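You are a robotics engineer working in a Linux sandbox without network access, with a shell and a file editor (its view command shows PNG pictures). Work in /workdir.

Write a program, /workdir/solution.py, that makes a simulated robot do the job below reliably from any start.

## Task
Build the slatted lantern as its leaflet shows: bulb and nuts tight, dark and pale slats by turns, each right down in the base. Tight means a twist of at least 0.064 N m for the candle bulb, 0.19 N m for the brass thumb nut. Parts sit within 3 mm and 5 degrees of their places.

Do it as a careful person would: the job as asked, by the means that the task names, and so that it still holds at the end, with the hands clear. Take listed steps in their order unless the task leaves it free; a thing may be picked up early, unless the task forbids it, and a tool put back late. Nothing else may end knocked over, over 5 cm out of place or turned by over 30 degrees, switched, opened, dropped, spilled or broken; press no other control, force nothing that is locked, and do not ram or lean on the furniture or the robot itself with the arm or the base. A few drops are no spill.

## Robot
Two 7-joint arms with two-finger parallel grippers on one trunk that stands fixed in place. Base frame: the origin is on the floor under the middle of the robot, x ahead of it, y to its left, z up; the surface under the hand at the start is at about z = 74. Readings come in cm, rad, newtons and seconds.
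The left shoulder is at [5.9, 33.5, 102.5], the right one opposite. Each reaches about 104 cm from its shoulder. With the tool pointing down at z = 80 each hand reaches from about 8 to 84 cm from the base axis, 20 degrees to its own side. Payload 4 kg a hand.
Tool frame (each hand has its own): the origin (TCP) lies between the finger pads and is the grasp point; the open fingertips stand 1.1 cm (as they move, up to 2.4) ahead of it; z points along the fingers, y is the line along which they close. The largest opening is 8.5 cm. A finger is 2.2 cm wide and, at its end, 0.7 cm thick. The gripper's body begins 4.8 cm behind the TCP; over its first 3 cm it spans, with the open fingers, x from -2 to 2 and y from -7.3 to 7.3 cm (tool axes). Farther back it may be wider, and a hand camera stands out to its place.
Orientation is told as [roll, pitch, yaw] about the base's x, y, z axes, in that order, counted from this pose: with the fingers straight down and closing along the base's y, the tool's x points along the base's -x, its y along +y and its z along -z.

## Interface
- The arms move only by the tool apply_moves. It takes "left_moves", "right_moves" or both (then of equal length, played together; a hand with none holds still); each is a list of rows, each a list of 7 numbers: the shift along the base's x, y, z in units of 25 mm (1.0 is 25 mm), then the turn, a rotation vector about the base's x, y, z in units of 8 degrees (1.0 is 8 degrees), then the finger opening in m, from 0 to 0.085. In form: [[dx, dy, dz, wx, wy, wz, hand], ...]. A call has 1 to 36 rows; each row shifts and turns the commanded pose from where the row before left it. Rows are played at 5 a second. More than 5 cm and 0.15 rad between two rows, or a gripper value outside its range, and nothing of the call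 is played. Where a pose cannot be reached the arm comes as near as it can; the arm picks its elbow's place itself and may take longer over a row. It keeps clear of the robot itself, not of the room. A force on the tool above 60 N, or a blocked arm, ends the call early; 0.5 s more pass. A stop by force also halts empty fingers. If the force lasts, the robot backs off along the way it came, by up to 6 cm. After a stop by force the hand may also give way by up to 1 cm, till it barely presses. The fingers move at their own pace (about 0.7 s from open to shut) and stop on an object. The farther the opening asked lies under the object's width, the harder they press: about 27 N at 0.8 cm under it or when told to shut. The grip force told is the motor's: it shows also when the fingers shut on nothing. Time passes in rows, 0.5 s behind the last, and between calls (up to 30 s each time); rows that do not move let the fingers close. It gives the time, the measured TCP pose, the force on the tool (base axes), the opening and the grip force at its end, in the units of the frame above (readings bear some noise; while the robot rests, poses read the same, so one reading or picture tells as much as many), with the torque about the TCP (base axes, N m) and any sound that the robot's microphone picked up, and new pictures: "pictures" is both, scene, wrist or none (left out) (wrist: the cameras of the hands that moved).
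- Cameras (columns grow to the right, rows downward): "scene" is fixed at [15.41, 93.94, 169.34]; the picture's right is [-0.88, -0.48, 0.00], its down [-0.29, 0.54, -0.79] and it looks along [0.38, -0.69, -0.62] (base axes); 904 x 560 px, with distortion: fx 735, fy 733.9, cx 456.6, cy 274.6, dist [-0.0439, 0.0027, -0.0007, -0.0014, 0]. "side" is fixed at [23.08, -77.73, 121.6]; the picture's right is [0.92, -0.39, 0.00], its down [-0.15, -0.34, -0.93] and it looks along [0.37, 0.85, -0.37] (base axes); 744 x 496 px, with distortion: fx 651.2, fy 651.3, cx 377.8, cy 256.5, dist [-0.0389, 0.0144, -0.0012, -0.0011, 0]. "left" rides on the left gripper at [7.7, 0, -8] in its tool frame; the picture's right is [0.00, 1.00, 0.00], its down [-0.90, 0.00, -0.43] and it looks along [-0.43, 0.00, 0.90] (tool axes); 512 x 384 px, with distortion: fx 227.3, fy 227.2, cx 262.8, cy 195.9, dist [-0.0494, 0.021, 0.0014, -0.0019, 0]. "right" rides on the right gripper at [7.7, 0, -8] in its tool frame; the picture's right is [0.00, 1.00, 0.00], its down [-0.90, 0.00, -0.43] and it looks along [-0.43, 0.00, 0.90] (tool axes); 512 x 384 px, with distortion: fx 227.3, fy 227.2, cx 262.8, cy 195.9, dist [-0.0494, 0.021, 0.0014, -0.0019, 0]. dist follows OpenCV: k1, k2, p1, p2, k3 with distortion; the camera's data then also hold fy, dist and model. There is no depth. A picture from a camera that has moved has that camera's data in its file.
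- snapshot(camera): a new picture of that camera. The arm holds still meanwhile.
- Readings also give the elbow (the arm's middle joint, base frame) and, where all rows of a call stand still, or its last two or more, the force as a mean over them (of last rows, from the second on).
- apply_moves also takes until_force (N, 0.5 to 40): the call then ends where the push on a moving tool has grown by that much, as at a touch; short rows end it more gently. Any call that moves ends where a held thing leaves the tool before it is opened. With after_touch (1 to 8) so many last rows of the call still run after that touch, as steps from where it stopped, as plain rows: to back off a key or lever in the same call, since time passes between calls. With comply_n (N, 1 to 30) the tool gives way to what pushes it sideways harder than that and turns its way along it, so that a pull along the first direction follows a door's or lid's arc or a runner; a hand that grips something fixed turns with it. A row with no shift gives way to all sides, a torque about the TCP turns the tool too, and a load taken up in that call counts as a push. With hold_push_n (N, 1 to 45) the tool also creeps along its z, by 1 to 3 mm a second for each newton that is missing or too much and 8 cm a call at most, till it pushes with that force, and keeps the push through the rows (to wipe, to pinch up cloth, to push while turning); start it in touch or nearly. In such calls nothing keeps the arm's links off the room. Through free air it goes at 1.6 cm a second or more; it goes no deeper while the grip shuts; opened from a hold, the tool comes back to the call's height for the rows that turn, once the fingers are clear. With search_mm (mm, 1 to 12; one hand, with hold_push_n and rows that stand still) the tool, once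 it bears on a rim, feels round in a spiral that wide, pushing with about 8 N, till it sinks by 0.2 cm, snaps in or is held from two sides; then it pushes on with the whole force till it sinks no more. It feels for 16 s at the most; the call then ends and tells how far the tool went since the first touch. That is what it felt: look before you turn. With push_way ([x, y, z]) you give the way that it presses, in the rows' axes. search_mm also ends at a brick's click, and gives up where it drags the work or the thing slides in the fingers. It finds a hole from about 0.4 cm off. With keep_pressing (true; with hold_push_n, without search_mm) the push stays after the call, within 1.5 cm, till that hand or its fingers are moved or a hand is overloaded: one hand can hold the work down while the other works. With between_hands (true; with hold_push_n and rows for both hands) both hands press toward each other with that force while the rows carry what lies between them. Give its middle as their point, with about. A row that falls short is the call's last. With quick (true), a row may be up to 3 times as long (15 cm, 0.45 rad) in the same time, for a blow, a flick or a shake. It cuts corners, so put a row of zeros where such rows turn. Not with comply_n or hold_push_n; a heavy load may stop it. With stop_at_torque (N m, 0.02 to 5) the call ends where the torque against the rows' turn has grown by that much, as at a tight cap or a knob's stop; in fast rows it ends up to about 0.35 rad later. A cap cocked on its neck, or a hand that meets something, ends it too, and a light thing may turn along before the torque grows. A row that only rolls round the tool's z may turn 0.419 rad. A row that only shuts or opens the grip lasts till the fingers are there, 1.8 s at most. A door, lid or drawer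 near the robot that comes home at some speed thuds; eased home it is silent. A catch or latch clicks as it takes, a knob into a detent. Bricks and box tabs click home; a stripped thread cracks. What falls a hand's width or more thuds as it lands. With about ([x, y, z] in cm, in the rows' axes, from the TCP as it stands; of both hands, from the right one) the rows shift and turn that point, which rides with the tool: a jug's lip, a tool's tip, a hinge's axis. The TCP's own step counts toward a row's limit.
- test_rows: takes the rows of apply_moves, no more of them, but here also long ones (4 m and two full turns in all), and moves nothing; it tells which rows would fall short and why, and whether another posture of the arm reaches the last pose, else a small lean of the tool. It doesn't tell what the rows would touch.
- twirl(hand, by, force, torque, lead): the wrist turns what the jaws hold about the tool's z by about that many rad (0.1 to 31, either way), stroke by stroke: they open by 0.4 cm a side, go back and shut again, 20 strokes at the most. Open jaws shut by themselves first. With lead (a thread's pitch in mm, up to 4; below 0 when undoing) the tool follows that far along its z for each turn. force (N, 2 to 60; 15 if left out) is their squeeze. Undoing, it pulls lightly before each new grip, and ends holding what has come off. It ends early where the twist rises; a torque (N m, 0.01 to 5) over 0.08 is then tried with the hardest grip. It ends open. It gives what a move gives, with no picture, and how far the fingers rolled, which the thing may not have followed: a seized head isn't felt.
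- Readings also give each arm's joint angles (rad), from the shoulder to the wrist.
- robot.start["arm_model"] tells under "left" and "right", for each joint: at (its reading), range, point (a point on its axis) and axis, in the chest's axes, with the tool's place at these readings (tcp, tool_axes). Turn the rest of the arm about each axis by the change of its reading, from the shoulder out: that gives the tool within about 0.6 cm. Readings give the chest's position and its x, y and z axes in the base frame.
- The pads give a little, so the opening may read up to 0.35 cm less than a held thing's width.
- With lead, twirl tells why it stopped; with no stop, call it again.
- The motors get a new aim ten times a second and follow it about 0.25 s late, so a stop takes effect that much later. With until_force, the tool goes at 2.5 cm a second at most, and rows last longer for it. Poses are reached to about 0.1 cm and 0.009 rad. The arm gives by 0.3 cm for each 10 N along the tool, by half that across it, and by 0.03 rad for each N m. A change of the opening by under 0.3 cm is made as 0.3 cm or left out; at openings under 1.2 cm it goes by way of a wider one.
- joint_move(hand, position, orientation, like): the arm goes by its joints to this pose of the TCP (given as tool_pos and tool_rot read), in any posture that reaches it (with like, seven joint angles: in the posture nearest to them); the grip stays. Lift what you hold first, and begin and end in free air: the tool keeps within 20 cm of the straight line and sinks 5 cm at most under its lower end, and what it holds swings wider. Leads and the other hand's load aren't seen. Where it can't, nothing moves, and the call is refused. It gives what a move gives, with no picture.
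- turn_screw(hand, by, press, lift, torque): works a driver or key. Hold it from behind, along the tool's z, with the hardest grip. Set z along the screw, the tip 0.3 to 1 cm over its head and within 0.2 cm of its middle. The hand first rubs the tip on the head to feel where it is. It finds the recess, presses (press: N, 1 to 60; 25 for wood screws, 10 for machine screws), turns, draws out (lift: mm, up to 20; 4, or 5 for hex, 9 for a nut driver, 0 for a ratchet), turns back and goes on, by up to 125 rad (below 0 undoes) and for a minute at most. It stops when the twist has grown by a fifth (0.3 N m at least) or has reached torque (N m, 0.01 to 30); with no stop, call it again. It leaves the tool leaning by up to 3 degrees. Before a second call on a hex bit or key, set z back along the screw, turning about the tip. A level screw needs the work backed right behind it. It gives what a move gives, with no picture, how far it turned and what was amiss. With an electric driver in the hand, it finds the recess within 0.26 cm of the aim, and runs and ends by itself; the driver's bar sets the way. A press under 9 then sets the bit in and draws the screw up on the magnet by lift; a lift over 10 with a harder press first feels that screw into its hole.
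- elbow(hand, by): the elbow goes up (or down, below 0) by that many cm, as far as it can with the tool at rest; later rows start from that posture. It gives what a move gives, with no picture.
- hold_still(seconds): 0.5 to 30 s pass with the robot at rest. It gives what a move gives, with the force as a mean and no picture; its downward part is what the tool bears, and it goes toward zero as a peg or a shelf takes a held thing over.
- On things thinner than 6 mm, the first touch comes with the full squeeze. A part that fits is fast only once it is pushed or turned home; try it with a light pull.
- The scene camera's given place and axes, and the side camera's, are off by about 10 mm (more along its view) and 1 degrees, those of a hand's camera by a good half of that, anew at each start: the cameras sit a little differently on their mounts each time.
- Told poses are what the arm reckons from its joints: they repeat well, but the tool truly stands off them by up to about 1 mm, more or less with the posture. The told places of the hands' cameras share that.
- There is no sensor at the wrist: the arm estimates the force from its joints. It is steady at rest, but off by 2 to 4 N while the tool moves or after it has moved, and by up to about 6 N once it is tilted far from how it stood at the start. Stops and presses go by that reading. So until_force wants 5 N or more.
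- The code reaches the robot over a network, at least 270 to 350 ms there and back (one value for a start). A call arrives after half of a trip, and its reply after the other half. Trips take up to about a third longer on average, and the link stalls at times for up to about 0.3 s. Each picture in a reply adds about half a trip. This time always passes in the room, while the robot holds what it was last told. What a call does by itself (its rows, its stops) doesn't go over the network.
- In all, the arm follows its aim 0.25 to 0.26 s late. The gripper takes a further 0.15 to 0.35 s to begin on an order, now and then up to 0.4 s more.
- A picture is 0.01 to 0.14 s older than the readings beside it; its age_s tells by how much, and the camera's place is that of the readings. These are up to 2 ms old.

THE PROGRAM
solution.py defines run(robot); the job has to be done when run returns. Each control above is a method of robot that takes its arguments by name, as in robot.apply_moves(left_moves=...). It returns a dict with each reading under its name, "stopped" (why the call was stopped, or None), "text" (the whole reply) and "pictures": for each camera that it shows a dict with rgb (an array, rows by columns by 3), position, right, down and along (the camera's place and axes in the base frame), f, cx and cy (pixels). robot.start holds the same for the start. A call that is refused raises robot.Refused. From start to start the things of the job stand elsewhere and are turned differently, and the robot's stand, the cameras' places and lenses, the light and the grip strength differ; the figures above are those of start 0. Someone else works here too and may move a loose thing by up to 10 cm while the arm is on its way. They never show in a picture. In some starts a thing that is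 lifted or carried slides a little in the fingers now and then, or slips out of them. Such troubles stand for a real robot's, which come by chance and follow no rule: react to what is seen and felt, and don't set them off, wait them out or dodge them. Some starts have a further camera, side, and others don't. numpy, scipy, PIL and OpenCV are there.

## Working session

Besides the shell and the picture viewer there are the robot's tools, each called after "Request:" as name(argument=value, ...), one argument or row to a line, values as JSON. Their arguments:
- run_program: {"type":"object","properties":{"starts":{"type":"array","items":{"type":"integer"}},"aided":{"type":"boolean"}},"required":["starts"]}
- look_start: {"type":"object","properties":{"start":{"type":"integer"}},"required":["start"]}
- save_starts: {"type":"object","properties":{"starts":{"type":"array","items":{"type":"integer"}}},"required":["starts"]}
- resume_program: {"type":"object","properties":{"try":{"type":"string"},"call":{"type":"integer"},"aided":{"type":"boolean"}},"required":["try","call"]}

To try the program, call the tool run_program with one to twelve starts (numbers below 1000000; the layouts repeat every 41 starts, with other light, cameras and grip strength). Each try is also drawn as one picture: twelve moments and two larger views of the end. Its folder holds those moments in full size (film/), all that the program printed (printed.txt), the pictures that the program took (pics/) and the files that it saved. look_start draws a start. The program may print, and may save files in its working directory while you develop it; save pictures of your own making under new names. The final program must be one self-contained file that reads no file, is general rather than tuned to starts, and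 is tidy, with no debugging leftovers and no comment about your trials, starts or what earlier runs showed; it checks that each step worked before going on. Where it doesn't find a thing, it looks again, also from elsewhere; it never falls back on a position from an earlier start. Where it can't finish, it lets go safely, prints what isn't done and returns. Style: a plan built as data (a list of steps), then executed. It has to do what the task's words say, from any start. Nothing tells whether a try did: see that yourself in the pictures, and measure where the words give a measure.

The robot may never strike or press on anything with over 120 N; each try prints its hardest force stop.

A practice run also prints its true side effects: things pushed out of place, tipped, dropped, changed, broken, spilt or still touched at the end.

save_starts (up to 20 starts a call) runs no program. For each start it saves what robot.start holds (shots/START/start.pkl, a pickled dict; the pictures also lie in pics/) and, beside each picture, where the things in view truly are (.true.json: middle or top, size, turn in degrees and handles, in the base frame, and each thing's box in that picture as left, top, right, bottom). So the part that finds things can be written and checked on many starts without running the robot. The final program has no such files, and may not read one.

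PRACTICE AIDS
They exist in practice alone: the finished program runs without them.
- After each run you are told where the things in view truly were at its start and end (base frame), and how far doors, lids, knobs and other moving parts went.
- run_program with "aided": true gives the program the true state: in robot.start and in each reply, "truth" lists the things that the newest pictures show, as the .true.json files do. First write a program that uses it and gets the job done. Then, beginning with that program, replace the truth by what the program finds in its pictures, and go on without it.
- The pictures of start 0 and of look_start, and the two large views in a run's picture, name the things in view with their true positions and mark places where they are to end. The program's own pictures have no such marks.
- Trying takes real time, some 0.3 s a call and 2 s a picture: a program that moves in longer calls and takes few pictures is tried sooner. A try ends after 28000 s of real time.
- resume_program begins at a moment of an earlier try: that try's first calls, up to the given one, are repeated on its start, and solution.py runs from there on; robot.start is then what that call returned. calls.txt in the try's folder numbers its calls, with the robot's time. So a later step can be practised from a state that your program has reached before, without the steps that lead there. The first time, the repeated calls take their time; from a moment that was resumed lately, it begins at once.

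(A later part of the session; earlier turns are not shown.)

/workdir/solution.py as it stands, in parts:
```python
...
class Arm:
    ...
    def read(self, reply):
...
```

View /workdir/v/two.png

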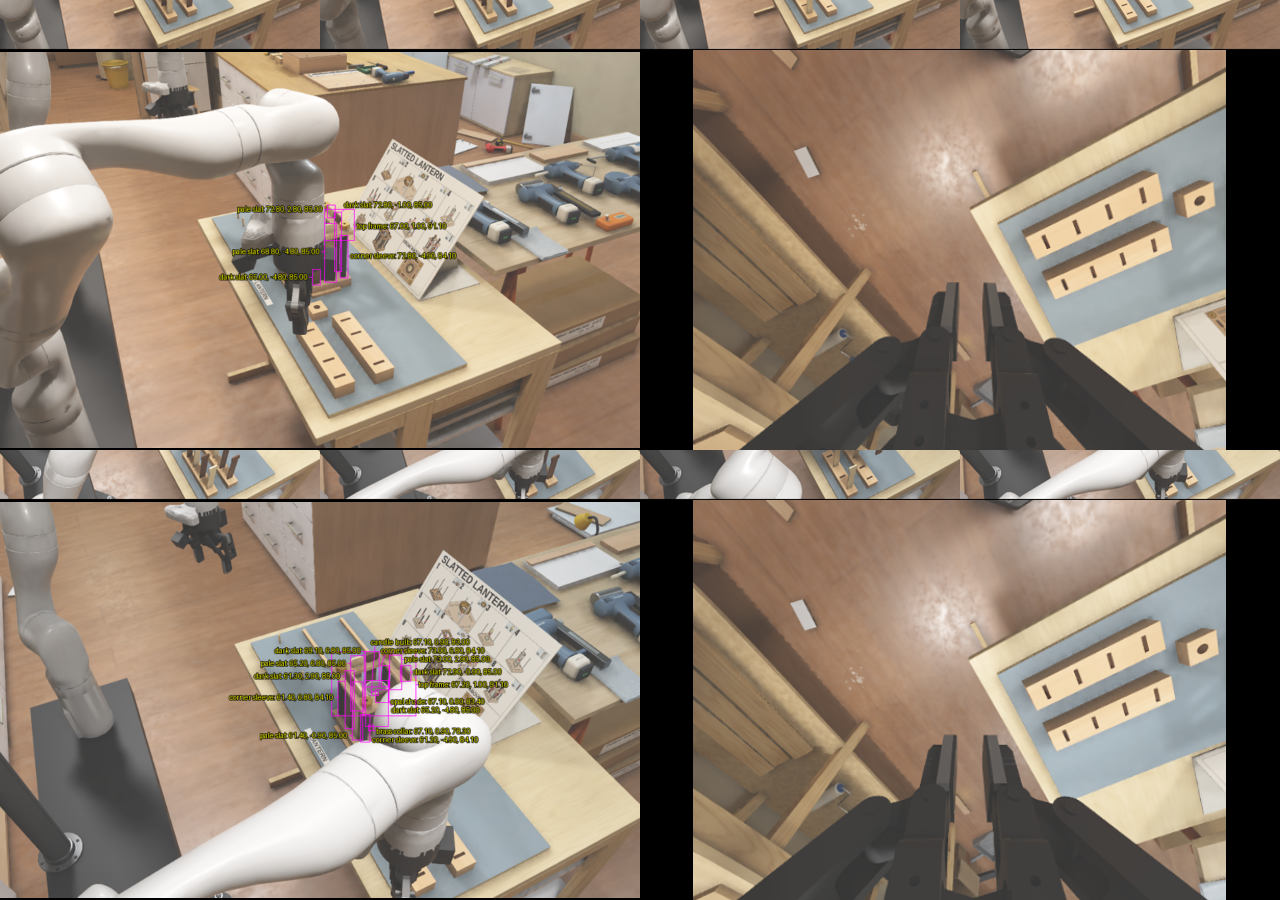

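```bash
cd /workdir/dev; cat src/c_kit.py; sed -n 1,96p src/d_plan.py
```

```text
# ----------------------------------------------------------------------------------------------
# The kit. A part's frame has its origin in the middle of its foot and z along its axis; the
# lantern's frame has its origin in the middle of the base's top face.
# ----------------------------------------------------------------------------------------------

PITCH = 5.8                                 # rods and slots stand this far from the middle
BASE_HEIGHT, SOCKET_TOP, ROD_TIP = 2.4, 3.0, 14.8
FRAME_FOOT, FRAME_TOP = 13.0, 14.0
MAT_THICKNESS = 1.1
LEAD_IN = 0.7                               # the length of the tapered end of a slat or a rod
QUARTERS = [turn(k * math.pi / 2 * Z) for k in range(4)]
CORNERS = [(q @ (PITCH, PITCH, 0))[:2] for q in QUARTERS]

# Colours against the mat's: the range of log lightness, of log red over blue and of log green over both.
MAT = ((-0.7, 0.3), (-0.12, 0.06), (-0.03, 0.03))
WOOD = ((-0.45, 0.45), (0.24, 0.46), (-0.022, 0.024))
BRASS = ((-0.9, 0.6), (0.25, 1.2), (0.06, 0.4))
BLACK = ((-1.4, -0.45), (-0.02, 0.17), (-0.07, 0.03))
WHITE = ((-0.7, 0.45), (0.08, 0.23), (-0.03, 0.012))
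CREAM = ((-0.2, 0.55), (0.07, 0.34), (0.004, 0.055))
DARK = ((-0.95, -0.22), (0.22, 0.5), (-0.1, -0.015))
PALE = ((-0.6, 0.3), (0.25, 0.48), (0.008, 0.06))


@dataclass(eq=False)
class Kind:
    name: str
    height: float
    solids: list
    colour: tuple
    holes: list = ()                        # their mouths, which look darker than the face round them
    spins: int = 24                         # turns about its axis that leave it the same
    tilts: tuple = (0,)                     # at which it may come to rest, in degrees
    rests: tuple = (0,)                     # at which it may be set down on the mat
    raised: float = 0.4                     # how far above the mat it may be kept
    stand: list = ()                        # what it is kept on
    holds: list = ()                        # height of a grip, how far the fingertips pass it, and width
    leans: tuple = (0, 5, 10, 15, 20, 30, 45, -10, -20, -30, -45)
    side_holds: list = ()                   # for a part that does not stand as it should; the best first
    reversible: bool = False                # whether its ends are alike
    white_foot: float = 0.0                 # up to this height it is paler than its colour
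    taper: tuple = (0, 0, 0)                # the share of its width and thickness that its foot lacks

    @lru_cache(None)
    def skin(self):
        return np.vstack([solid.skin(0.8) for solid in self.solids])

    @lru_cache(None)
    def core(self):
        """Points inside it that can be made out from all sides."""
        bulk = max(solid.half.prod() for solid in self.solids)
        inner = [Solid(solid.form, solid.place, np.maximum(solid.half - 0.6, 0.01)).skin(1.3)
                 for solid in self.solids if solid.half.prod() > 0.25 * bulk]
        return np.unique(np.round(np.vstack(inner) * 2) / 2, axis=0)

    def tapered(self, points):
        return points * (1 - np.outer(np.clip(1 - points[:, 2] / LEAD_IN, 0, 1), self.taper))

    def tinted(self):
        """Points that show its colour."""
        return self.core()[self.core()[:, 2] >= self.white_foot] if self.white_foot else self.core()


def mouths(radius, *heights):
    return [rod(radius, z, z) for z in heights]


def slot_mouth(x, y, z):
    return box((x - 0.38, x + 0.38), (y - 1.33, y + 1.33), (z, z))


def slot_mouths(z):
    return [slot_mouth(PITCH, y, z).at(pose(axes=q)) for q in QUARTERS for y in (-1.9, 1.9)]


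SLAT_SHAPE = dict(height=17.7,
                  solids=[box((-1.2, 1.2), (-0.25, 0.25), (0, 15.5)), box((-1.6, 1.6), (-0.25, 0.25), (15.5, 17.7))],
                  taper=(0.17, 0.3, 0), spins=2, tilts=(0, 90), rests=(90,),
                  holds=[(17.3, 0.9, 0.5), (17.5, 0.3, 0.5)], leans=(15, 25, 35, 45, 55, 59, 63, 67),
                  side_holds=[(h, 0.9, w) for h in (9.5, 11.5, 7.5, 5.5, 13.5, 3.5, 1.5) for w in (0.5, 2.4)]
                  + [(16.6, 0.9, 3.2), (16.6, 0.9, 0.5)])
COLLAR = Kind("brass collar", 1.4, [rod(2.83, 0, 1.38, bore=2.62)], BRASS, mouths(1.35, 0.22),
              tilts=(0, 20, 180), rests=(0, 180),
              holds=[(0.9, 0.75, 5.66)], side_holds=[(0.7, 1.0, 5.66), (0.7, 0.2, 5.66)])
BULB = Kind("candle bulb", 8.6, [rod(0.62, 0.1, 2.2), rod(1.72, 1.4, 8.6, form="egg")], CREAM,
            tilts=(0, 45, 82, 98), rests=(98,), white_foot=3.5,
            holds=[(5.3, 1.1, 3.45)], leans=(0,),
            side_holds=[(5.0, 1.1, 3.45), (0.6, 0.5, 1.35), (5.0, 0.5, 3.45), (4.2, 0.5, 3.45), (5.8, 0.5, 3.45),
                        (0.2, 0.4, 1.35), (6.8, 0.5, 3.35), (3.2, 0.5, 3.35), (-0.3, 0.4, 1.35)])
SHADE = Kind("opal shade", 11.0, [rod(2.5, 0, 11)], WHITE, mouths(2.22, 0, 11),
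             tilts=(0, 90), rests=(0, 90), reversible=True,
             holds=[(9.8, 1.2, 5.0)], side_holds=[(h, 1.1, 5.0) for h in (4.5, 3, 1.3)])
SLEEVE = Kind("corner sleeve", 13.0, [rod(0.79, 0, 13)], BLACK, mouths(0.38, 0, 13),
              tilts=(0, 90), rests=(0, 90), reversible=True, stand=[rod(0.4, 0, 3.5)],
              holds=[(11.8, 1.2, 1.55)], leans=(0, 10, 20, 30, 40, 50),
              side_holds=[(h, 1.0, 1.55) for h in (6.5, 5, 3.5, 2, 0.7)])
FRAME = Kind("top frame", 1.0, [box((4, 7.5), (-7.5, 4), (0, 1)).at(pose(axes=q)) for q in QUARTERS], WOOD,
             slot_mouths(1) + [rod(0.38, 1, 1, x, y) for x, y in CORNERS], spins=4, raised=1.5,
             stand=[box((4.8, 6.8), (-8.8, 8.8), (-1.2, 0)).at(pose(axes=q)) for q in QUARTERS],
             holds=[(0.5, 1.0, 3.5), (0.6, 0.4, 3.5)], leans=(0, 10, 20, 30, -10, -20, -30),
             side_holds=[(0.5, 1.0, 3.5)])
NUT = Kind("thumb nut", 1.6, [rod(0.58, 0, 0.5), rod(1.18, 0.5, 1.6)], BRASS, mouths(0.32, 0, 1.6),
           tilts=(0, 38, 90, 140, 180), rests=(0, 90, 180),
           holds=[(1.05, 0.7, 2.4)], side_holds=[(1.05, 0.7, 2.4), (1.05, 0.2, 2.4)])
DARK_SLAT = Kind("dark slat", colour=DARK, **SLAT_SHAPE)
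PALE_SLAT = Kind("pale slat", colour=PALE, **SLAT_SHAPE)
SLATS = (DARK_SLAT, PALE_SLAT)
KIT = {FRAME: 1, SLEEVE: 4, DARK_SLAT: 4, PALE_SLAT: 4, SHADE: 1, COLLAR: 1, BULB: 1, NUT: 4}
BASE = Kind("base", 0.0, [box((-7.5, 7.5), (-7.5, 7.5), (-BASE_HEIGHT, 0)), rod(1.2, 0, SOCKET_TOP)]
            + [rod(0.3, 0, ROD_TIP, x, y) for x, y in CORNERS], WOOD,
            slot_mouths(0) + mouths(0.73, SOCKET_TOP), spins=4)
RACK = Kind("slat rack", 3.25, [box((-10, 10), (-2.2, 2.2), (0, 3.25))], WOOD, spins=2)
SLOT_DEPTH = 2.85
RACK_SLOTS = [pose((x, 0, RACK.height - SLOT_DEPTH), QUARTERS[1]) for x in (-7.5, -2.5, 2.5, 7.5)]
HOLDER = Kind("bulb holder", 2.2, [box((-2, 2), (-2, 2), (0, 2.2))], WOOD, mouths(0.7, 2.2), spins=4)
FINGERS = Kind("open fingers", 0.0, [solid for s in (-1, 1) for solid in (
    box((-1.08, 0.85), (s * 4.25, s * 4.4), (-2.7, 1.0)), box((0, 1.08), (s * 4.415, s * 4.91), (-2.7, 0.7)))], WOOD)
CLEATS = [box((7.5, 8.7), (-4.2, 4.2), (-BASE_HEIGHT, -1.2)).at(pose(axes=q)) for q in QUARTERS]


@dataclass(eq=False)
class Part:
    kind: Kind
    place: np.ndarray
    merit: float = 1.0                      # how well the pictures agreed with it
    seat: np.ndarray = None                 # where it belongs, once it is there for good

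    def solids(self):
        return [solid.at(self.place) for solid in self.kind.solids]

    def middle(self):
        return carry(self.place, (0, 0, self.kind.height / 2))


@dataclass
class Hold:
    """A part in a hand, with its pose in the tool's frame."""
    part: Part
    offset: np.ndarray
    width: float
    interim: bool = False                   # whether the other hand is to take it over


@dataclass
class Bench:
    """All that is known about the things on the table."""
    floor: float = 75.0                     # the mat's top; the table is at about 74
    lantern: np.ndarray = None
    mat: Solid = None
    area: tuple = None                      # where loose parts are looked for
    surroundings: list = field(default_factory=list)        # the table and what rises behind it
    stands: list = field(default_factory=list)              # what the sleeves and the frame are kept on
    fixtures: list = field(default_factory=list)
    parts: list = field(default_factory=list)

    def things(self, *without):
        """The solids that stand on the mat."""
        cleats = [] if self.lantern is None else [solid.at(self.lantern) for solid in CLEATS]
        return cleats + [solid for part in self.fixtures + self.parts if part not in without for solid in part.solids()]

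    def solids(self, *without):
        return [self.mat, *self.surroundings, *self.stands, *self.things(*without)]

    def all(self, kind):
        return [part for part in self.fixtures + self.parts if part.kind is kind]

    def fitted(self, *kinds):
        return [part for part in self.parts if part.kind in kinds and part.seat is not None]

    def loose(self, *kinds):
        return [part for part in self.parts if part.kind in kinds and part.seat is None]

    def surrounds(self, part):
        """Whether a part is on or in the lantern."""
        return np.abs(carry(inverse(self.lantern), part.middle())[:2]).max() < 7.5

    def shift_mat(self, shift, swing):
        """Takes the mat as shifted with all that is on it, and the lantern as swung between its cleats as well."""
        slide = pose(shift)
        twist = slide @ turned(np.eye(4), swing * Z, self.lantern[:3, 3])
        self.mat, self.stands = self.mat.at(slide), [solid.at(slide) for solid in self.stands]
        self.lantern = twist @ self.lantern
        for part in self.fixtures + self.parts:
            move = twist if part.kind is BASE or part in self.fitted(*KIT) else slide
            part.place, part.seat = move @ part.place, None if part.seat is None else move @ part.seat

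    def ceiling(self):
        """The height above which the way is free."""
        return self.floor + 20.0


# ----------------------------------------------------------------------------------------------
# Choosing grips and ways
# ----------------------------------------------------------------------------------------------

RELEASE_PLAY = 0.9                          # how much wider the fingers open to let a part go
MEETING, APPROACH = (50.0, 0.0, 106.0), 7.0  # where the hands pass a part on, and their straight way to it
ALL_WAYS = (X, Y, Z, -X, -Y, -Z)


def grip_pose(kind, hold, lean, flush=(-Z,), steep=0.55):
    """The tool's pose in a part's frame. Along the flush ways, steep fingers do not stand out beyond the part."""
    height, depth, width = hold
    axes = facing(math.pi / 2 * (kind in SLATS and width > 1), lean)
    tip = height * Z + depth * axes[:, 2]
    for way in flush:
        if way @ axes[:, 2] > steep:
            tip -= way * max(tip @ way + 1.1 * abs(way @ axes[:, 0]) + 0.15 - (kind.skin() @ way).max(), 0)
    return pose(tip - fingertip(width) * axes[:, 2], axes)


@lru_cache(None)
def grips(kind, leans=None):
    """The ways to hold a kind of part: a cost, the tool's pose in the part's frame and the width.

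    These are the usual grips, or else the side holds at some leans in degrees."""
    if leans is None:
        ways = [(0.6 * rank + 0.5 * abs(lean * DEG) + 0.6 * (lean < 0), hold, lean, () if kind.stand else (-Z,), 0.55)
                for (rank, hold), lean in product(enumerate(kind.holds), kind.leans)]
    else:
        shallower = (0, 2), (0.3, 0.55), (0.5, 0.45)
        ways = [(0.1 * rank + cost, hold, lean, ALL_WAYS, steep)
                for (rank, hold), lean, (cost, steep) in product(enumerate(kind.side_holds), leans, shallower)]
    found = {}
    for (cost, hold, lean, flush, steep), side in product(ways, (-5.75, 5.75) if kind is FRAME else (0,)):
        grip = shifted(grip_pose(kind, hold, lean * DEG, flush, steep), side * Y)
        if leans is None or room_along([grip], hold[2], kind.solids, cap=0.1) > -0.2:
            found.setdefault(grip.round(3).tobytes(), (cost, grip, hold[2]))
    return list(found.values())


def makeshift_grips(kind):
    return grips(kind, tuple(range(-165, 181, 15)))


def end_for_end(kind, place):
    return place @ pose(kind.height * Z, DOWN)


def spins(kind, place):
    """The poses in which a part is the same as at a place; one of them has its y axis level."""
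    if kind.spins > 4:
        axis = place[:3, 2]
        side = unit(np.cross(Z, axis)) if abs(axis[2]) < math.cos(3 * DEG) else unit(np.cross(axis, X))
        place = pose(place[:3, 3], np.column_stack([np.cross(side, axis), side, axis]))
    return [end @ pose(axes=turn(2 * math.pi * k / kind.spins * Z))
            for end in [place, end_for_end(kind, place)][:1 + kind.reversible] for k in range(kind.spins)]


def twin(kind, place, like):
    """Of the poses in which a part is the same as at a place, the one that is turned most like another."""
    if kind.reversible and place[:3, 2] @ like[:3, 2] < 0:
        place = end_for_end(kind, place)
    if kind.spins > 4:
        return pose(place[:3, 3], turn_between(like[:3, 2], place[:3, 2]) @ like[:3, :3])
    return min(spins(kind, place), key=lambda p: gap_between(p, like)[1])


def room_along(path, opening, solids, held=None, cap=1.5):
    """The least room that the hand, and what it holds, has along a path."""
    points, margins = hand_skin(round(opening, 1))
    if held is not None:
        load = carry(held.offset, held.part.kind.skin())
        points, margins = np.vstack([points, load]), np.concatenate([margins, np.full(len(load), 0.1)])
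    least = cap
    for first in range(0, len(path), 4):
        least = min(least, clearance(np.array([carry(p, points) for p in path[first:first + 4]]), margins, solids, cap))
        if least < -0.5:
            break
    return least


def room_between(arm, tools, other, other_tool):
    """The least room between one arm at some poses and the other at one."""
    points = np.vstack([carry(other_tool, hand_skin(WIDEST)[0][::2]), other.forearm(other_tool).skin(4)])
    return clearance(points, 0.5, [solid for tool in tools for solid in arm.solids(tool)], 4)


def lowest(tool, held=None):
    """The height of the lowest point of a hand and of what it holds."""
    load = [] if held is None else [carry(held.offset, held.part.kind.skin())]
    return carry(tool, np.vstack([hand_skin(WIDEST / 2)[0], *load]))[:, 2].min()


def rise_needed(tool, ceiling, held=None):
```

```bash
cd /workdir; wc -l solution.py; python -c "import ast;ast.parse(open('solution.py').read());print('ok')"; grep -n "open(\|pickle\|truth\|imread\|imwrite\|np.load\|np.save" solution.py | head; md5sum solution.py; ls; free -g; df -h /workdir | tail -1
```

```text
2522 solution.py
ok
89ff4e33cec9963117aec7f4b56fc68d  solution.py
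__pycache__
dev
pics
runs
shots
solution.py
start0
v
               total        used        free      shared  buff/cache   available
Mem:               3           0           3           0           0           3
Swap:              0           0           0
/dev/vda        252G  6.9G   75G   9% /
```

Request:
run_program(
  starts=[124,126,129,130,131,144,145,146,148,169],
)

```text
start 124: the program ran to its end; ended at 1942 s after 759 calls; force stops 0; side effects: none; picture: runs/040_start124/film.png
truly, at the start (base frame, cm): brass collar middle [51.3, 28.5, 75.9], turned 101.0 degrees; opal shade middle [65.5, 20.3, 80.7], turned 101.0 degrees; top frame middle [72.5, 33.0, 76.9], turned -90.0 degrees; corner sleeve middle [58.5, 40.0, 81.7], turned -90.0 degrees; corner sleeve middle [58.5, 34.5, 81.7], turned -90.0 degrees; corner sleeve middle [58.5, 29.0, 81.7], turned -90.0 degrees; corner sleeve middle [58.5, 23.5, 81.7], turned -90.0 degrees; dark slat middle [56.0, -21.3, 84.4], turned 0.0 degrees; pale slat middle [65.0, -26.3, 84.4], turned 0.0 degrees; dark slat middle [56.0, -31.3, 84.4], turned 0.0 degrees; pale slat middle [56.0, -26.3, 84.4], turned 0.0 degrees; dark slat middle [65.0, -36.3, 84.4], turned 0.0 degrees; pale slat middle [65.0, -21.3, 84.4], turned 0.0 degrees; dark slat middle [65.0, -31.3, 84.4], turned 0.0 degrees; pale slat middle [56.0, -36.3, 84.4], turned 0.0 degrees; candle bulb middle [64.4, -17.2, 77.0], turned 17.0 degrees
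truly, at the end (base frame, cm): brass collar middle [67.1, 1.0, 78.3], turned 73.0 degrees; opal shade middle [67.1, 0.9, 83.4], turned 87.0 degrees; top frame middle [67.1, 1.0, 91.1], turned -91.0 degrees; corner sleeve middle [61.3, -4.8, 84.1], turned -108.0 degrees; corner sleeve middle [61.3, 6.8, 84.1], turned -100.0 degrees; corner sleeve middle [72.8, -4.9, 84.1], turned -121.0 degrees; corner sleeve middle [72.9, 6.8, 84.1], turned -90.0 degrees; dark slat middle [69.1, 6.7, 85.0], turned -1.0 degrees; pale slat middle [65.2, 6.8, 85.0], turned -1.0 degrees; dark slat middle [65.1, -4.8, 85.0], turned -1.0 degrees; pale slat middle [68.9, -4.9, 85.0], turned -1.0 degrees; dark slat middle [61.3, 2.9, 85.0], turned 89.0 degrees; pale slat middle [72.9, 2.8, 85.0], turned 89.0 degrees; dark slat middle [72.9, -1.0, 85.0], turned 89.0 degrees; pale slat middle [61.3, -0.9, 85.0], turned 90.0 degrees; candle bulb middle [67.1, 1.0, 83.0], turned 26.0 degrees
The bulb bears 0.10 N m.
The nut bears 0.30 N m.
The nut bears 0.58 N m.
The nut bears 0.34 N m.
The nut bears 0.38 N m.
pale slat into the far side: the pale slat is not seen in its place
The lantern is built.

start 126: the program ran to its end; ended at 1916 s after 745 calls; force stops 0; side effects: none; picture: runs/040_start126/film.png
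truly, at the start (base frame, cm): brass collar middle [76.0, 17.0, 75.9], turned -90.0 degrees; opal shade middle [66.5, 18.3, 80.7], turned -47.0 degrees; top frame middle [72.5, 33.0, 76.9], turned -90.0 degrees; corner sleeve middle [58.5, 40.0, 81.7], turned -90.0 degrees; corner sleeve middle [58.5, 34.5, 81.7], turned -90.0 degrees; corner sleeve middle [58.5, 29.0, 81.7], turned -90.0 degrees; corner sleeve middle [58.5, 23.5, 81.7], turned -90.0 degrees; dark slat middle [56.0, -21.3, 84.4], turned 0.0 degrees; pale slat middle [65.0, -26.3, 84.4], turned 0.0 degrees; dark slat middle [56.0, -31.3, 84.4], turned 0.0 degrees; pale slat middle [56.0, -26.3, 84.4], turned 0.0 degrees; dark slat middle [65.0, -36.3, 84.4], turned 0.0 degrees; pale slat middle [65.0, -21.3, 84.4], turned 0.0 degrees; dark slat middle [65.0, -31.3, 84.4], turned 0.0 degrees; pale slat middle [56.0, -36.3, 84.4], turned 0.0 degrees; candle bulb middle [66.2, -14.3, 77.0], turned -62.0 degrees
truly, at the end (base frame, cm): brass collar middle [67.0, 1.0, 78.3], turned -122.0 degrees; opal shade middle [67.0, 0.9, 83.4], turned -62.0 degrees; top frame middle [67.0, 1.0, 91.1], turned -91.0 degrees; corner sleeve middle [61.1, -4.7, 84.1], turned -107.0 degrees; corner sleeve middle [61.2, 6.9, 84.1], turned -102.0 degrees; corner sleeve middle [72.7, -4.8, 84.1], turned -123.0 degrees; corner sleeve middle [72.9, 6.6, 84.1], turned -91.0 degrees; dark slat middle [69.0, 6.7, 85.0], turned -1.0 degrees; pale slat middle [65.2, 6.8, 85.0], turned -1.0 degrees; dark slat middle [65.0, -4.7, 85.0], turned -1.0 degrees; pale slat middle [68.8, -4.9, 85.0], turned -1.0 degrees; dark slat middle [61.2, 3.0, 85.0], turned 89.0 degrees; pale slat middle [72.8, 2.8, 85.0], turned 89.0 degrees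; dark slat middle [72.8, -1.0, 85.0], turned 89.0 degrees; pale slat middle [61.2, -0.8, 85.0], turned 89.0 degrees; candle bulb middle [67.0, 1.0, 83.0], turned 100.0 degrees
The bulb bears 0.10 N m.
The nut bears 0.26 N m.
The nut bears 0.28 N m.
The nut bears 0.28 N m.
The nut bears 0.36 N m.
pale slat into the near side: the pale slat is not where it was
The lantern is built.

start 129: the program ran to its end; ended at 2149 s after 854 calls; force stops 0; side effects: none; picture: runs/040_start129/film.png
truly, at the start (base frame, cm): brass collar middle [50.5, 33.5, 75.8], turned 54.0 degrees; opal shade middle [76.4, 19.2, 80.7], turned 120.0 degrees; top frame middle [72.5, 33.0, 76.9], turned -90.0 degrees; corner sleeve middle [58.5, 40.0, 81.7], turned -90.0 degrees; corner sleeve middle [58.5, 34.5, 81.7], turned -90.0 degrees; corner sleeve middle [58.5, 29.0, 81.7], turned -90.0 degrees; corner sleeve middle [58.5, 23.5, 81.7], turned -90.0 degrees; dark slat middle [56.0, -21.3, 84.4], turned 0.0 degrees; pale slat middle [65.0, -26.3, 84.4], turned 0.0 degrees; dark slat middle [56.0, -31.3, 84.4], turned 0.0 degrees; pale slat middle [56.0, -26.3, 84.4], turned 0.0 degrees; dark slat middle [65.0, -36.3, 84.4], turned 0.0 degrees; pale slat middle [65.0, -21.3, 84.4], turned 0.0 degrees; dark slat middle [65.0, -31.3, 84.4], turned 0.0 degrees; pale slat middle [56.0, -36.3, 84.4], turned 0.0 degrees; candle bulb middle [61.5, -13.5, 79.8], turned -90.0 degrees
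truly, at the end (base frame, cm): brass collar middle [67.0, 1.1, 78.3], turned -56.0 degrees; opal shade middle [67.0, 1.2, 83.4], turned 103.0 degrees; top frame middle [67.1, 1.0, 91.1], turned -91.0 degrees; corner sleeve middle [61.1, -4.7, 84.1], turned -114.0 degrees; corner sleeve middle [61.3, 6.9, 84.1], turned -97.0 degrees; corner sleeve middle [72.7, -4.8, 84.1], turned -129.0 degrees; corner sleeve middle [73.0, 6.7, 84.1], turned -98.0 degrees; dark slat middle [69.1, 6.8, 85.0], turned -1.0 degrees; pale slat middle [68.8, -4.8, 85.0], turned -1.0 degrees; dark slat middle [65.0, -4.8, 85.0], turned -1.0 degrees; pale slat middle [65.3, 6.9, 85.0], turned -1.0 degrees; dark slat middle [61.3, 3.0, 85.0], turned 89.0 degrees; pale slat middle [72.9, 2.8, 85.0], turned 89.0 degrees; dark slat middle [72.8, -1.0, 85.0], turned 89.0 degrees; pale slat middle [61.2, -0.8, 85.0], turned 89.0 degrees; candle bulb middle [67.0, 1.0, 83.0], turned -69.0 degrees
collar over the socket: the left arm stopped: stopped in row 7 (left hand): the held thing left the tool; the commanded pose is now the measured one
The bulb bears 0.10 N m.
shade into the collar: the left arm stopped: stopped in row 6 (left hand): the held thing left the tool; the commanded pose is now the measured one
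sleeve onto the near right rod: the left arm stopped: stopped in row 5 (left hand): the held thing left the tool; the commanded pose is now the measured one
The nut bears 0.24 N m.
The nut bears 0.34 N m.
The nut bears 0.27 N m.
The nut bears 0.35 N m.
pale slat into the far side: the pale slat is not seen in its place
The lantern is built.

start 130: the program ran to its end; ended at 2009 s after 804 calls; force stops 0; side effects: none; picture: runs/040_start130/film.png
truly, at the start (base frame, cm): brass collar middle [76.0, 17.0, 75.9], turned -90.0 degrees; opal shade middle [68.3, 16.8, 80.7], turned -25.0 degrees; top frame middle [72.5, 33.0, 76.9], turned -90.0 degrees; corner sleeve middle [58.5, 40.0, 81.7], turned -90.0 degrees; corner sleeve middle [58.5, 34.5, 81.7], turned -90.0 degrees; corner sleeve middle [58.5, 29.0, 81.7], turned -90.0 degrees; corner sleeve middle [58.5, 23.5, 81.7], turned -90.0 degrees; dark slat middle [56.0, -21.3, 84.4], turned 0.0 degrees; pale slat middle [65.0, -26.3, 84.4], turned 0.0 degrees; dark slat middle [56.0, -31.3, 84.4], turned 0.0 degrees; pale slat middle [56.0, -26.3, 84.4], turned 0.0 degrees; dark slat middle [65.0, -36.3, 84.4], turned 0.0 degrees; pale slat middle [65.0, -21.3, 84.4], turned 0.0 degrees; dark slat middle [65.0, -31.3, 84.4], turned 0.0 degrees; pale slat middle [56.0, -36.3, 84.4], turned 0.0 degrees; candle bulb middle [59.2, -9.4, 77.0], turned -176.0 degrees
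truly, at the end (base frame, cm): brass collar middle [67.2, 1.0, 78.3], turned -135.0 degrees; opal shade middle [67.3, 1.0, 83.4], turned -39.0 degrees; top frame middle [67.2, 1.1, 91.1], turned -90.0 degrees; corner sleeve middle [61.3, -4.7, 84.1], turned -108.0 degrees; corner sleeve middle [61.4, 6.8, 84.1], turned -101.0 degrees; corner sleeve middle [73.0, -4.7, 84.1], turned -125.0 degrees; corner sleeve middle [72.9, 6.8, 84.1], turned -90.0 degrees; dark slat middle [69.1, 6.8, 85.0], turned 0.0 degrees; pale slat middle [65.3, 6.9, 85.0], turned 0.0 degrees; dark slat middle [65.3, -4.7, 85.0], turned 0.0 degrees; pale slat middle [69.1, -4.7, 85.0], turned 0.0 degrees; dark slat middle [61.4, 3.0, 85.0], turned 90.0 degrees; pale slat middle [73.0, 2.9, 85.0], turned 90.0 degrees; dark slat middle [73.0, -0.8, 85.0], turned 90.0 degrees; pale slat middle [61.4, -0.8, 85.0], turned 90.0 degrees; candle bulb middle [67.2, 1.0, 83.0], turned -62.0 degrees
The bulb bears 0.10 N m.
The nut bears 0.43 N m.
The nut bears 0.39 N m.
nut onto the near left rod: the thumb nut is not where it was
The nut bears 0.31 N m.
The nut bears 0.35 N m.
The lantern is built.

start 131: the program ran to its end; ended at 2799 s after 1347 calls; force stops 0; side effects: none; picture: runs/040_start131/film.png
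truly, at the start (base frame, cm): brass collar middle [71.7, 19.6, 75.9], turned -10.0 degrees; opal shade middle [51.5, 35.5, 80.7], turned 33.0 degrees; top frame middle [72.5, 33.0, 76.9], turned -90.0 degrees; corner sleeve middle [58.5, 40.0, 81.7], turned -90.0 degrees; corner sleeve middle [58.5, 34.5, 81.7], turned -90.0 degrees; corner sleeve middle [58.5, 29.0, 81.7], turned -90.0 degrees; corner sleeve middle [58.5, 23.5, 81.7], turned -90.0 degrees; dark slat middle [56.0, -21.3, 84.4], turned 0.0 degrees; pale slat middle [65.0, -26.3, 84.4], turned 0.0 degrees; dark slat middle [56.0, -31.3, 84.4], turned 0.0 degrees; pale slat middle [56.0, -26.3, 84.4], turned 0.0 degrees; dark slat middle [65.0, -36.3, 84.4], turned 0.0 degrees; pale slat middle [65.0, -21.3, 84.4], turned 0.0 degrees; dark slat middle [65.0, -31.3, 84.4], turned 0.0 degrees; pale slat middle [56.0, -36.3, 84.4], turned 0.0 degrees; candle bulb middle [65.5, -14.3, 77.0], turned 95.0 degrees
truly, at the end (base frame, cm): brass collar middle [67.1, 1.1, 78.3], turned -56.0 degrees; opal shade middle [67.1, 1.1, 83.4], turned 19.0 degrees; top frame middle [67.1, 1.1, 91.1], turned -90.0 degrees; corner sleeve middle [61.2, -4.7, 84.1], turned -105.0 degrees; corner sleeve middle [61.2, 6.9, 84.1], turned -96.0 degrees; corner sleeve middle [72.9, -4.8, 84.1], turned -124.0 degrees; corner sleeve middle [72.9, 6.9, 84.1], turned -99.0 degrees; dark slat middle [56.0, -21.2, 84.4], turned 0.0 degrees; pale slat middle [65.0, -26.2, 84.4], turned 0.0 degrees; dark slat middle [56.0, -31.2, 84.4], turned 0.0 degrees; pale slat middle [56.0, -26.2, 84.4], turned 0.0 degrees; dark slat middle [65.0, -36.2, 84.4], turned 0.0 degrees; pale slat middle [65.0, -21.2, 84.4], turned 0.0 degrees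; dark slat middle [65.0, -31.2, 84.4], turned 0.0 degrees; pale slat middle [56.0, -36.2, 84.4], turned 0.0 degrees; candle bulb middle [67.1, 1.1, 83.0], turned 28.0 degrees
collar over the socket: the left arm stopped: stopped in row 9 (left hand): the held thing left the tool; the commanded pose is now the measured one
The bulb bears 0.10 N m.
nut onto the far left rod: the left arm stopped: stopped in row 11 (left hand): the held thing left the tool; the commanded pose is now the measured one
nut onto the far left rod: the thumb nut is not seen in its place
nut onto the far left rod: the left arm stopped: stopped in row 7 (left hand): the held thing left the tool; the commanded pose is now the measured one
nut onto the far left rod: the left arm stopped: the arm fell short
nut onto the far left rod: the left arm stopped: the arm fell short
nut onto the far left rod: the thumb nut does not go into its place
nut onto the far left rod: the thumb nut does not go into its place
nut onto the far left rod: the thumb nut could not be put in its place as it was held
nut onto the far left rod: the thumb nut does not go into its place
nut onto the far left rod: the thumb nut does not go into its place
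hands clear: there is no free way for the left hand
hands clear: there is no free way for the right hand
hands clear: there is no free way for the right hand
hands clear: there is no free way for the right hand
hands clear: there is no free way for the right hand
hands clear: there is no free way for the right hand
hands clear: there is no free way for the right hand
hands clear: there is no free way for the right hand
hands clear: there is no free way for the right hand
hands clear: there is no free way for the right hand
Not done: nut onto the far left rod; screw the far left nut tight; nut onto the far right rod; screw the far right nut tight; nut onto the near left rod; screw the near left nut tight; nut onto the near right rod; screw the near right nut tight; dark slat into the far side; dark slat into the left side; dark slat into the right side; dark slat into the near side; pale slat into the far side; pale slat into the left side; pale slat into the right side; pale slat into the near side; hands clear

start 144: the program ran to its end; ended at 4231 s after 1557 calls; force stops 0; side effects: none; picture: runs/040_start144/film.png
truly, at the start (base frame, cm): brass collar middle [76.0, 12.0, 75.9], turned -90.0 degrees; opal shade middle [67.5, 15.1, 80.7], turned 136.0 degrees; top frame middle [72.5, 28.0, 76.9], turned -90.0 degrees; corner sleeve middle [58.5, 35.0, 81.7], turned -90.0 degrees; corner sleeve middle [58.5, 29.5, 81.7], turned -90.0 degrees; corner sleeve middle [58.5, 24.0, 81.7], turned -90.0 degrees; corner sleeve middle [58.5, 18.5, 81.7], turned -90.0 degrees; dark slat middle [56.0, -26.3, 84.4], turned 0.0 degrees; pale slat middle [65.0, -31.3, 84.4], turned 0.0 degrees; dark slat middle [56.0, -36.3, 84.4], turned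 0.0 degrees; pale slat middle [56.0, -31.3, 84.4], turned 0.0 degrees; dark slat middle [65.0, -41.3, 84.4], turned 0.0 degrees; pale slat middle [65.0, -26.3, 84.4], turned 0.0 degrees; dark slat middle [65.0, -36.3, 84.4], turned 0.0 degrees; pale slat middle [56.0, -41.3, 84.4], turned 0.0 degrees; candle bulb middle [61.5, -18.5, 79.8], turned -90.0 degrees
truly, at the end (base frame, cm): brass collar middle [67.1, -4.2, 78.3], turned -104.0 degrees; opal shade middle [67.1, -4.3, 83.4], turned 122.0 degrees; top frame middle [67.0, -4.2, 91.1], turned -90.0 degrees; corner sleeve middle [61.3, -10.0, 84.1], turned -119.0 degrees; corner sleeve middle [61.2, 1.5, 84.1], turned -96.0 degrees; corner sleeve middle [72.9, -9.9, 84.1], turned -119.0 degrees; corner sleeve middle [72.8, 1.6, 84.1], turned -104.0 degrees; dark slat middle [56.1, -26.3, 84.4], turned 0.0 degrees; pale slat middle [65.1, -31.3, 84.4], turned 0.0 degrees; dark slat middle [56.1, -36.3, 84.4], turned 0.0 degrees; pale slat middle [56.1, -31.3, 84.4], turned 0.0 degrees; dark slat middle [65.1, -41.3, 84.4], turned 0.0 degrees; pale slat middle [65.1, -26.3, 84.4], turned 0.0 degrees; dark slat middle [65.1, -36.3, 84.4], turned 0.0 degrees; pale slat middle [56.1, -41.3, 84.4], turned 0.0 degrees; candle bulb middle [67.0, -4.2, 83.0], turned -74.0 degrees
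The bulb bears 0.10 N m.
The nut bears 0.25 N m.
The nut bears 0.28 N m.
The nut bears 0.31 N m.
nut onto the near right rod: the thumb nut has turned in the fingers
nut onto the near right rod: the thumb nut is not seen in its place
nut onto the near right rod: the thumb nut is not seen in its place
nut onto the near right rod: the thumb nut is not seen in its place
nut onto the near right rod: the thumb nut is not seen in its place
nut onto the near right rod: the thumb nut is not seen in its place
nut onto the near right rod: the thumb nut is not seen in its place
screw the near right nut tight: the nut does not get tight
screw the near right nut tight: the nut does not get tight
screw the near right nut tight: the nut does not get tight
screw the near right nut tight: the nut does not get tight
screw the near right nut tight: the nut does not get tight
screw the near right nut tight: the nut does not get tight
screw the near right nut tight: the nut does not get tight
screw the near right nut tight: the nut does not get tight
screw the near right nut tight: the nut does not get tight
screw the near right nut tight: the nut does not get tight
Not done: screw the near right nut tight; dark slat into the far side; dark slat into the left side; dark slat into the right side; dark slat into the near side; pale slat into the far side; pale slat into the left side; pale slat into the right side; pale slat into the near side; hands clear

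start 145: the program ran to its end; ended at 2049 s after 818 calls; force stops 0; side effects: none; picture: runs/040_start145/film.png
truly, at the start (base frame, cm): brass collar middle [70.7, 27.4, 75.9], turned 49.0 degrees; opal shade middle [62.5, 26.0, 80.7], turned -90.0 degrees; top frame middle [72.5, 43.0, 76.9], turned -90.0 degrees; corner sleeve middle [58.5, 50.0, 81.7], turned -90.0 degrees; corner sleeve middle [58.5, 44.5, 81.7], turned -90.0 degrees; corner sleeve middle [58.5, 39.0, 81.7], turned -90.0 degrees; corner sleeve middle [58.5, 33.5, 81.7], turned -90.0 degrees; dark slat middle [56.0, -11.5, 84.4], turned 0.0 degrees; pale slat middle [65.0, -16.5, 84.4], turned 0.0 degrees; dark slat middle [56.0, -21.5, 84.4], turned 0.0 degrees; pale slat middle [56.0, -16.5, 84.4], turned 0.0 degrees; dark slat middle [65.0, -26.5, 84.4], turned 0.0 degrees; pale slat middle [65.0, -11.5, 84.4], turned 0.0 degrees; dark slat middle [65.0, -21.5, 84.4], turned 0.0 degrees; pale slat middle [56.0, -26.5, 84.4], turned 0.0 degrees; candle bulb middle [52.4, -1.4, 76.9], turned 89.0 degrees
truly, at the end (base frame, cm): brass collar middle [67.1, 11.1, 78.3], turned -12.0 degrees; opal shade middle [67.2, 11.1, 83.4], turned -120.0 degrees; top frame middle [67.2, 11.1, 91.1], turned 180.0 degrees; corner sleeve middle [61.3, 16.9, 84.1], turned -120.0 degrees; corner sleeve middle [61.3, 5.3, 84.1], turned -119.0 degrees; corner sleeve middle [72.9, 5.2, 84.1], turned -96.0 degrees; corner sleeve middle [73.0, 16.9, 84.1], turned -90.0 degrees; dark slat middle [73.0, 9.2, 85.0], turned -90.0 degrees; pale slat middle [69.0, 5.3, 85.0], turned 0.0 degrees; dark slat middle [65.2, 5.3, 85.0], turned 0.0 degrees; pale slat middle [65.3, 16.9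, 85.0], turned 0.0 degrees; dark slat middle [61.3, 13.0, 85.0], turned 90.0 degrees; pale slat middle [72.9, 13.0, 85.0], turned 90.0 degrees; dark slat middle [69.0, 16.9, 85.0], turned 0.0 degrees; pale slat middle [61.3, 9.2, 85.0], turned 89.0 degrees; candle bulb middle [67.1, 11.1, 83.0], turned 106.0 degrees
The bulb bears 0.10 N m.
The nut bears 0.27 N m.
The nut bears 0.29 N m.
The nut bears 0.41 N m.
The nut bears 0.33 N m.
pale slat into the far side: the right arm stopped: the arm fell short
pale slat into the far side: the right arm stopped: the arm fell short
The lantern is built.

start 146: the program ran to its end; ended at 2017 s after 802 calls; force stops 0; side effects: none; picture: runs/040_start146/film.png
truly, at the start (base frame, cm): brass collar middle [76.0, 17.0, 75.9], turned -90.0 degrees; opal shade middle [52.2, 24.8, 80.7], turned 171.0 degrees; top frame middle [72.5, 33.0, 76.9], turned -90.0 degrees; corner sleeve middle [58.5, 40.0, 81.7], turned -90.0 degrees; corner sleeve middle [58.5, 34.5, 81.7], turned -90.0 degrees; corner sleeve middle [58.5, 29.0, 81.7], turned -90.0 degrees; corner sleeve middle [58.5, 23.5, 81.7], turned -90.0 degrees; dark slat middle [56.0, -21.3, 84.4], turned 0.0 degrees; pale slat middle [65.0, -26.3, 84.4], turned 0.0 degrees; dark slat middle [56.0, -31.3, 84.4], turned 0.0 degrees; pale slat middle [56.0, -26.3, 84.4], turned 0.0 degrees; dark slat middle [65.0, -36.3, 84.4], turned 0.0 degrees; pale slat middle [65.0, -21.3, 84.4], turned 0.0 degrees; dark slat middle [65.0, -31.3, 84.4], turned 0.0 degrees; pale slat middle [56.0, -36.3, 84.4], turned 0.0 degrees; candle bulb middle [64.5, -16.7, 79.5], turned 9.0 degrees
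truly, at the end (base frame, cm): brass collar middle [67.0, 1.0, 78.3], turned -104.0 degrees; opal shade middle [67.0, 1.0, 83.4], turned 170.0 degrees; top frame middle [66.9, 1.1, 91.1], turned -91.0 degrees; corner sleeve middle [61.1, -4.6, 84.1], turned -110.0 degrees; corner sleeve middle [61.3, 6.9, 84.1], turned -103.0 degrees; corner sleeve middle [72.7, -4.8, 84.1], turned -122.0 degrees; corner sleeve middle [72.9, 6.8, 84.1], turned -95.0 degrees; dark slat middle [69.0, 6.8, 85.0], turned -1.0 degrees; pale slat middle [65.2, 6.8, 85.0], turned -1.0 degrees; dark slat middle [65.0, -4.8, 85.0], turned -1.0 degrees; pale slat middle [68.8, -4.8, 85.0], turned -1.0 degrees; dark slat middle [61.2, 3.0, 85.0], turned 89.0 degrees; pale slat middle [72.8, 2.8, 85.0], turned 89.0 degrees; dark slat middle [72.7, -1.0, 85.0], turned 89.0 degrees; pale slat middle [61.1, -0.8, 85.0], turned 89.0 degrees; candle bulb middle [67.0, 1.0, 83.0], turned -128.0 degrees
The bulb bears 0.10 N m.
The nut bears 0.43 N m.
nut onto the far right rod: the right arm stopped: stopped in row 5 (right hand): the held thing left the tool; the commanded pose is now the measured one
The nut bears 0.44 N m.
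The nut bears 0.36 N m.
The nut bears 0.25 N m.
dark slat into the left side: the right arm stopped: stopped in row 5 (right hand): the held thing left the tool; the commanded pose is now the measured one
The lantern is built.

start 148: the program ran to its end; ended at 1796 s after 737 calls; force stops 0; side effects: none; picture: runs/040_start148/film.png
truly, at the start (base frame, cm): brass collar middle [71.8, 14.3, 75.9], turned -41.0 degrees; opal shade middle [51.9, 19.0, 80.7], turned -107.0 degrees; top frame middle [72.5, 28.0, 76.9], turned -90.0 degrees; corner sleeve middle [58.5, 35.0, 81.7], turned -90.0 degrees; corner sleeve middle [58.5, 29.5, 81.7], turned -90.0 degrees; corner sleeve middle [58.5, 24.0, 81.7], turned -90.0 degrees; corner sleeve middle [58.5, 18.5, 81.7], turned -90.0 degrees; dark slat middle [56.0, -26.3, 84.4], turned 0.0 degrees; pale slat middle [65.0, -31.3, 84.4], turned 0.0 degrees; dark slat middle [56.0, -36.3, 84.4], turned 0.0 degrees; pale slat middle [56.0, -31.3, 84.4], turned 0.0 degrees; dark slat middle [65.0, -41.3, 84.4], turned 0.0 degrees; pale slat middle [65.0, -26.3, 84.4], turned 0.0 degrees; dark slat middle [65.0, -36.3, 84.4], turned 0.0 degrees; pale slat middle [56.0, -41.3, 84.4], turned 0.0 degrees; candle bulb middle [61.4, -22.0, 79.5], turned -91.0 degrees
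truly, at the end (base frame, cm): brass collar middle [67.1, -4.0, 78.3], turned -72.0 degrees; opal shade middle [67.1, -3.9, 83.4], turned -107.0 degrees; top frame middle [67.0, -3.9, 91.1], turned -91.0 degrees; corner sleeve middle [61.1, -9.6, 84.1], turned -121.0 degrees; corner sleeve middle [61.3, 2.0, 84.1], turned -118.0 degrees; corner sleeve middle [72.8, -9.9, 84.1], turned -136.0 degrees; corner sleeve middle [73.0, 1.8, 84.1], turned -105.0 degrees; dark slat middle [69.0, 1.8, 85.0], turned -1.0 degrees; pale slat middle [65.2, 1.9, 85.0], turned -1.0 degrees; dark slat middle [65.0, -9.7, 85.0], turned -1.0 degrees; pale slat middle [68.8, -9.8, 85.0], turned -1.0 degrees; dark slat middle [61.2, -2.0, 85.0], turned 89.0 degrees; pale slat middle [72.9, -2.2, 85.0], turned 89.0 degrees; dark slat middle [72.8, -6.0, 85.0], turned 90.0 degrees; pale slat middle [61.2, -5.8, 85.0], turned 89.0 degrees; candle bulb middle [67.0, -4.0, 83.0], turned -89.0 degrees
The bulb bears 0.10 N m.
The nut bears 0.36 N m.
The nut bears 0.33 N m.
The nut bears 0.24 N m.
The nut bears 0.39 N m.
pale slat into the near side: the pale slat is not where it was
The lantern is built.

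start 169: the program ran to its end; ended at 2128 s after 798 calls; force stops 0; side effects: none; picture: runs/040_start169/film.png
truly, at the start (base frame, cm): brass collar middle [52.0, 36.1, 75.9], turned -2.0 degrees; opal shade middle [75.9, 22.9, 80.7], turned -61.0 degrees; top frame middle [72.5, 38.0, 76.9], turned -90.0 degrees; corner sleeve middle [58.5, 45.0, 81.7], turned -90.0 degrees; corner sleeve middle [58.5, 39.5, 81.7], turned -90.0 degrees; corner sleeve middle [58.5, 34.0, 81.7], turned -90.0 degrees; corner sleeve middle [58.5, 28.5, 81.7], turned -90.0 degrees; dark slat middle [56.0, -16.3, 84.4], turned 0.0 degrees; pale slat middle [65.0, -21.3, 84.4], turned 0.0 degrees; dark slat middle [56.0, -26.3, 84.4], turned 0.0 degrees; pale slat middle [56.0, -21.3, 84.4], turned 0.0 degrees; dark slat middle [65.0, -31.3, 84.4], turned 0.0 degrees; pale slat middle [65.0, -16.3, 84.4], turned 0.0 degrees; dark slat middle [65.0, -26.3, 84.4], turned 0.0 degrees; pale slat middle [56.0, -31.3, 84.4], turned 0.0 degrees; candle bulb middle [61.5, -8.5, 79.8], turned -90.0 degrees
truly, at the end (base frame, cm): brass collar middle [67.1, 5.9, 78.3], turned -35.0 degrees; opal shade middle [67.1, 5.8, 83.4], turned -91.0 degrees; top frame middle [67.1, 5.9, 91.1], turned 179.0 degrees; corner sleeve middle [61.2, 0.2, 84.1], turned -142.0 degrees; corner sleeve middle [61.3, 11.8, 84.1], turned -104.0 degrees; corner sleeve middle [72.8, 0.1, 84.1], turned -123.0 degrees; corner sleeve middle [73.0, 11.6, 84.1], turned -111.0 degrees; dark slat middle [72.8, 3.9, 85.0], turned -91.0 degrees; pale slat middle [65.3, 11.8, 85.0], turned -1.0 degrees; dark slat middle [65.1, 0.2, 85.0], turned -1.0 degrees; pale slat middle [68.8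, 0.1, 85.0], turned -1.0 degrees; dark slat middle [61.3, 7.9, 85.0], turned 89.0 degrees; pale slat middle [72.9, 7.7, 85.0], turned 89.0 degrees; dark slat middle [69.1, 11.7, 85.0], turned -1.0 degrees; pale slat middle [61.2, 4.1, 85.0], turned 89.0 degrees; candle bulb middle [67.1, 5.9, 83.0], turned -44.0 degrees
The bulb bears 0.10 N m.
sleeve onto the near left rod: the left arm stopped: stopped in row 5 (left hand): the held thing left the tool; the commanded pose is now the measured one
The nut bears 0.33 N m.
nut onto the far right rod: the left arm stopped: stopped in row 5 (left hand): the held thing left the tool; the commanded pose is now the measured one
The nut bears 0.40 N m.
The nut bears 0.36 N m.
The nut bears 0.28 N m.
The lantern is built.
```

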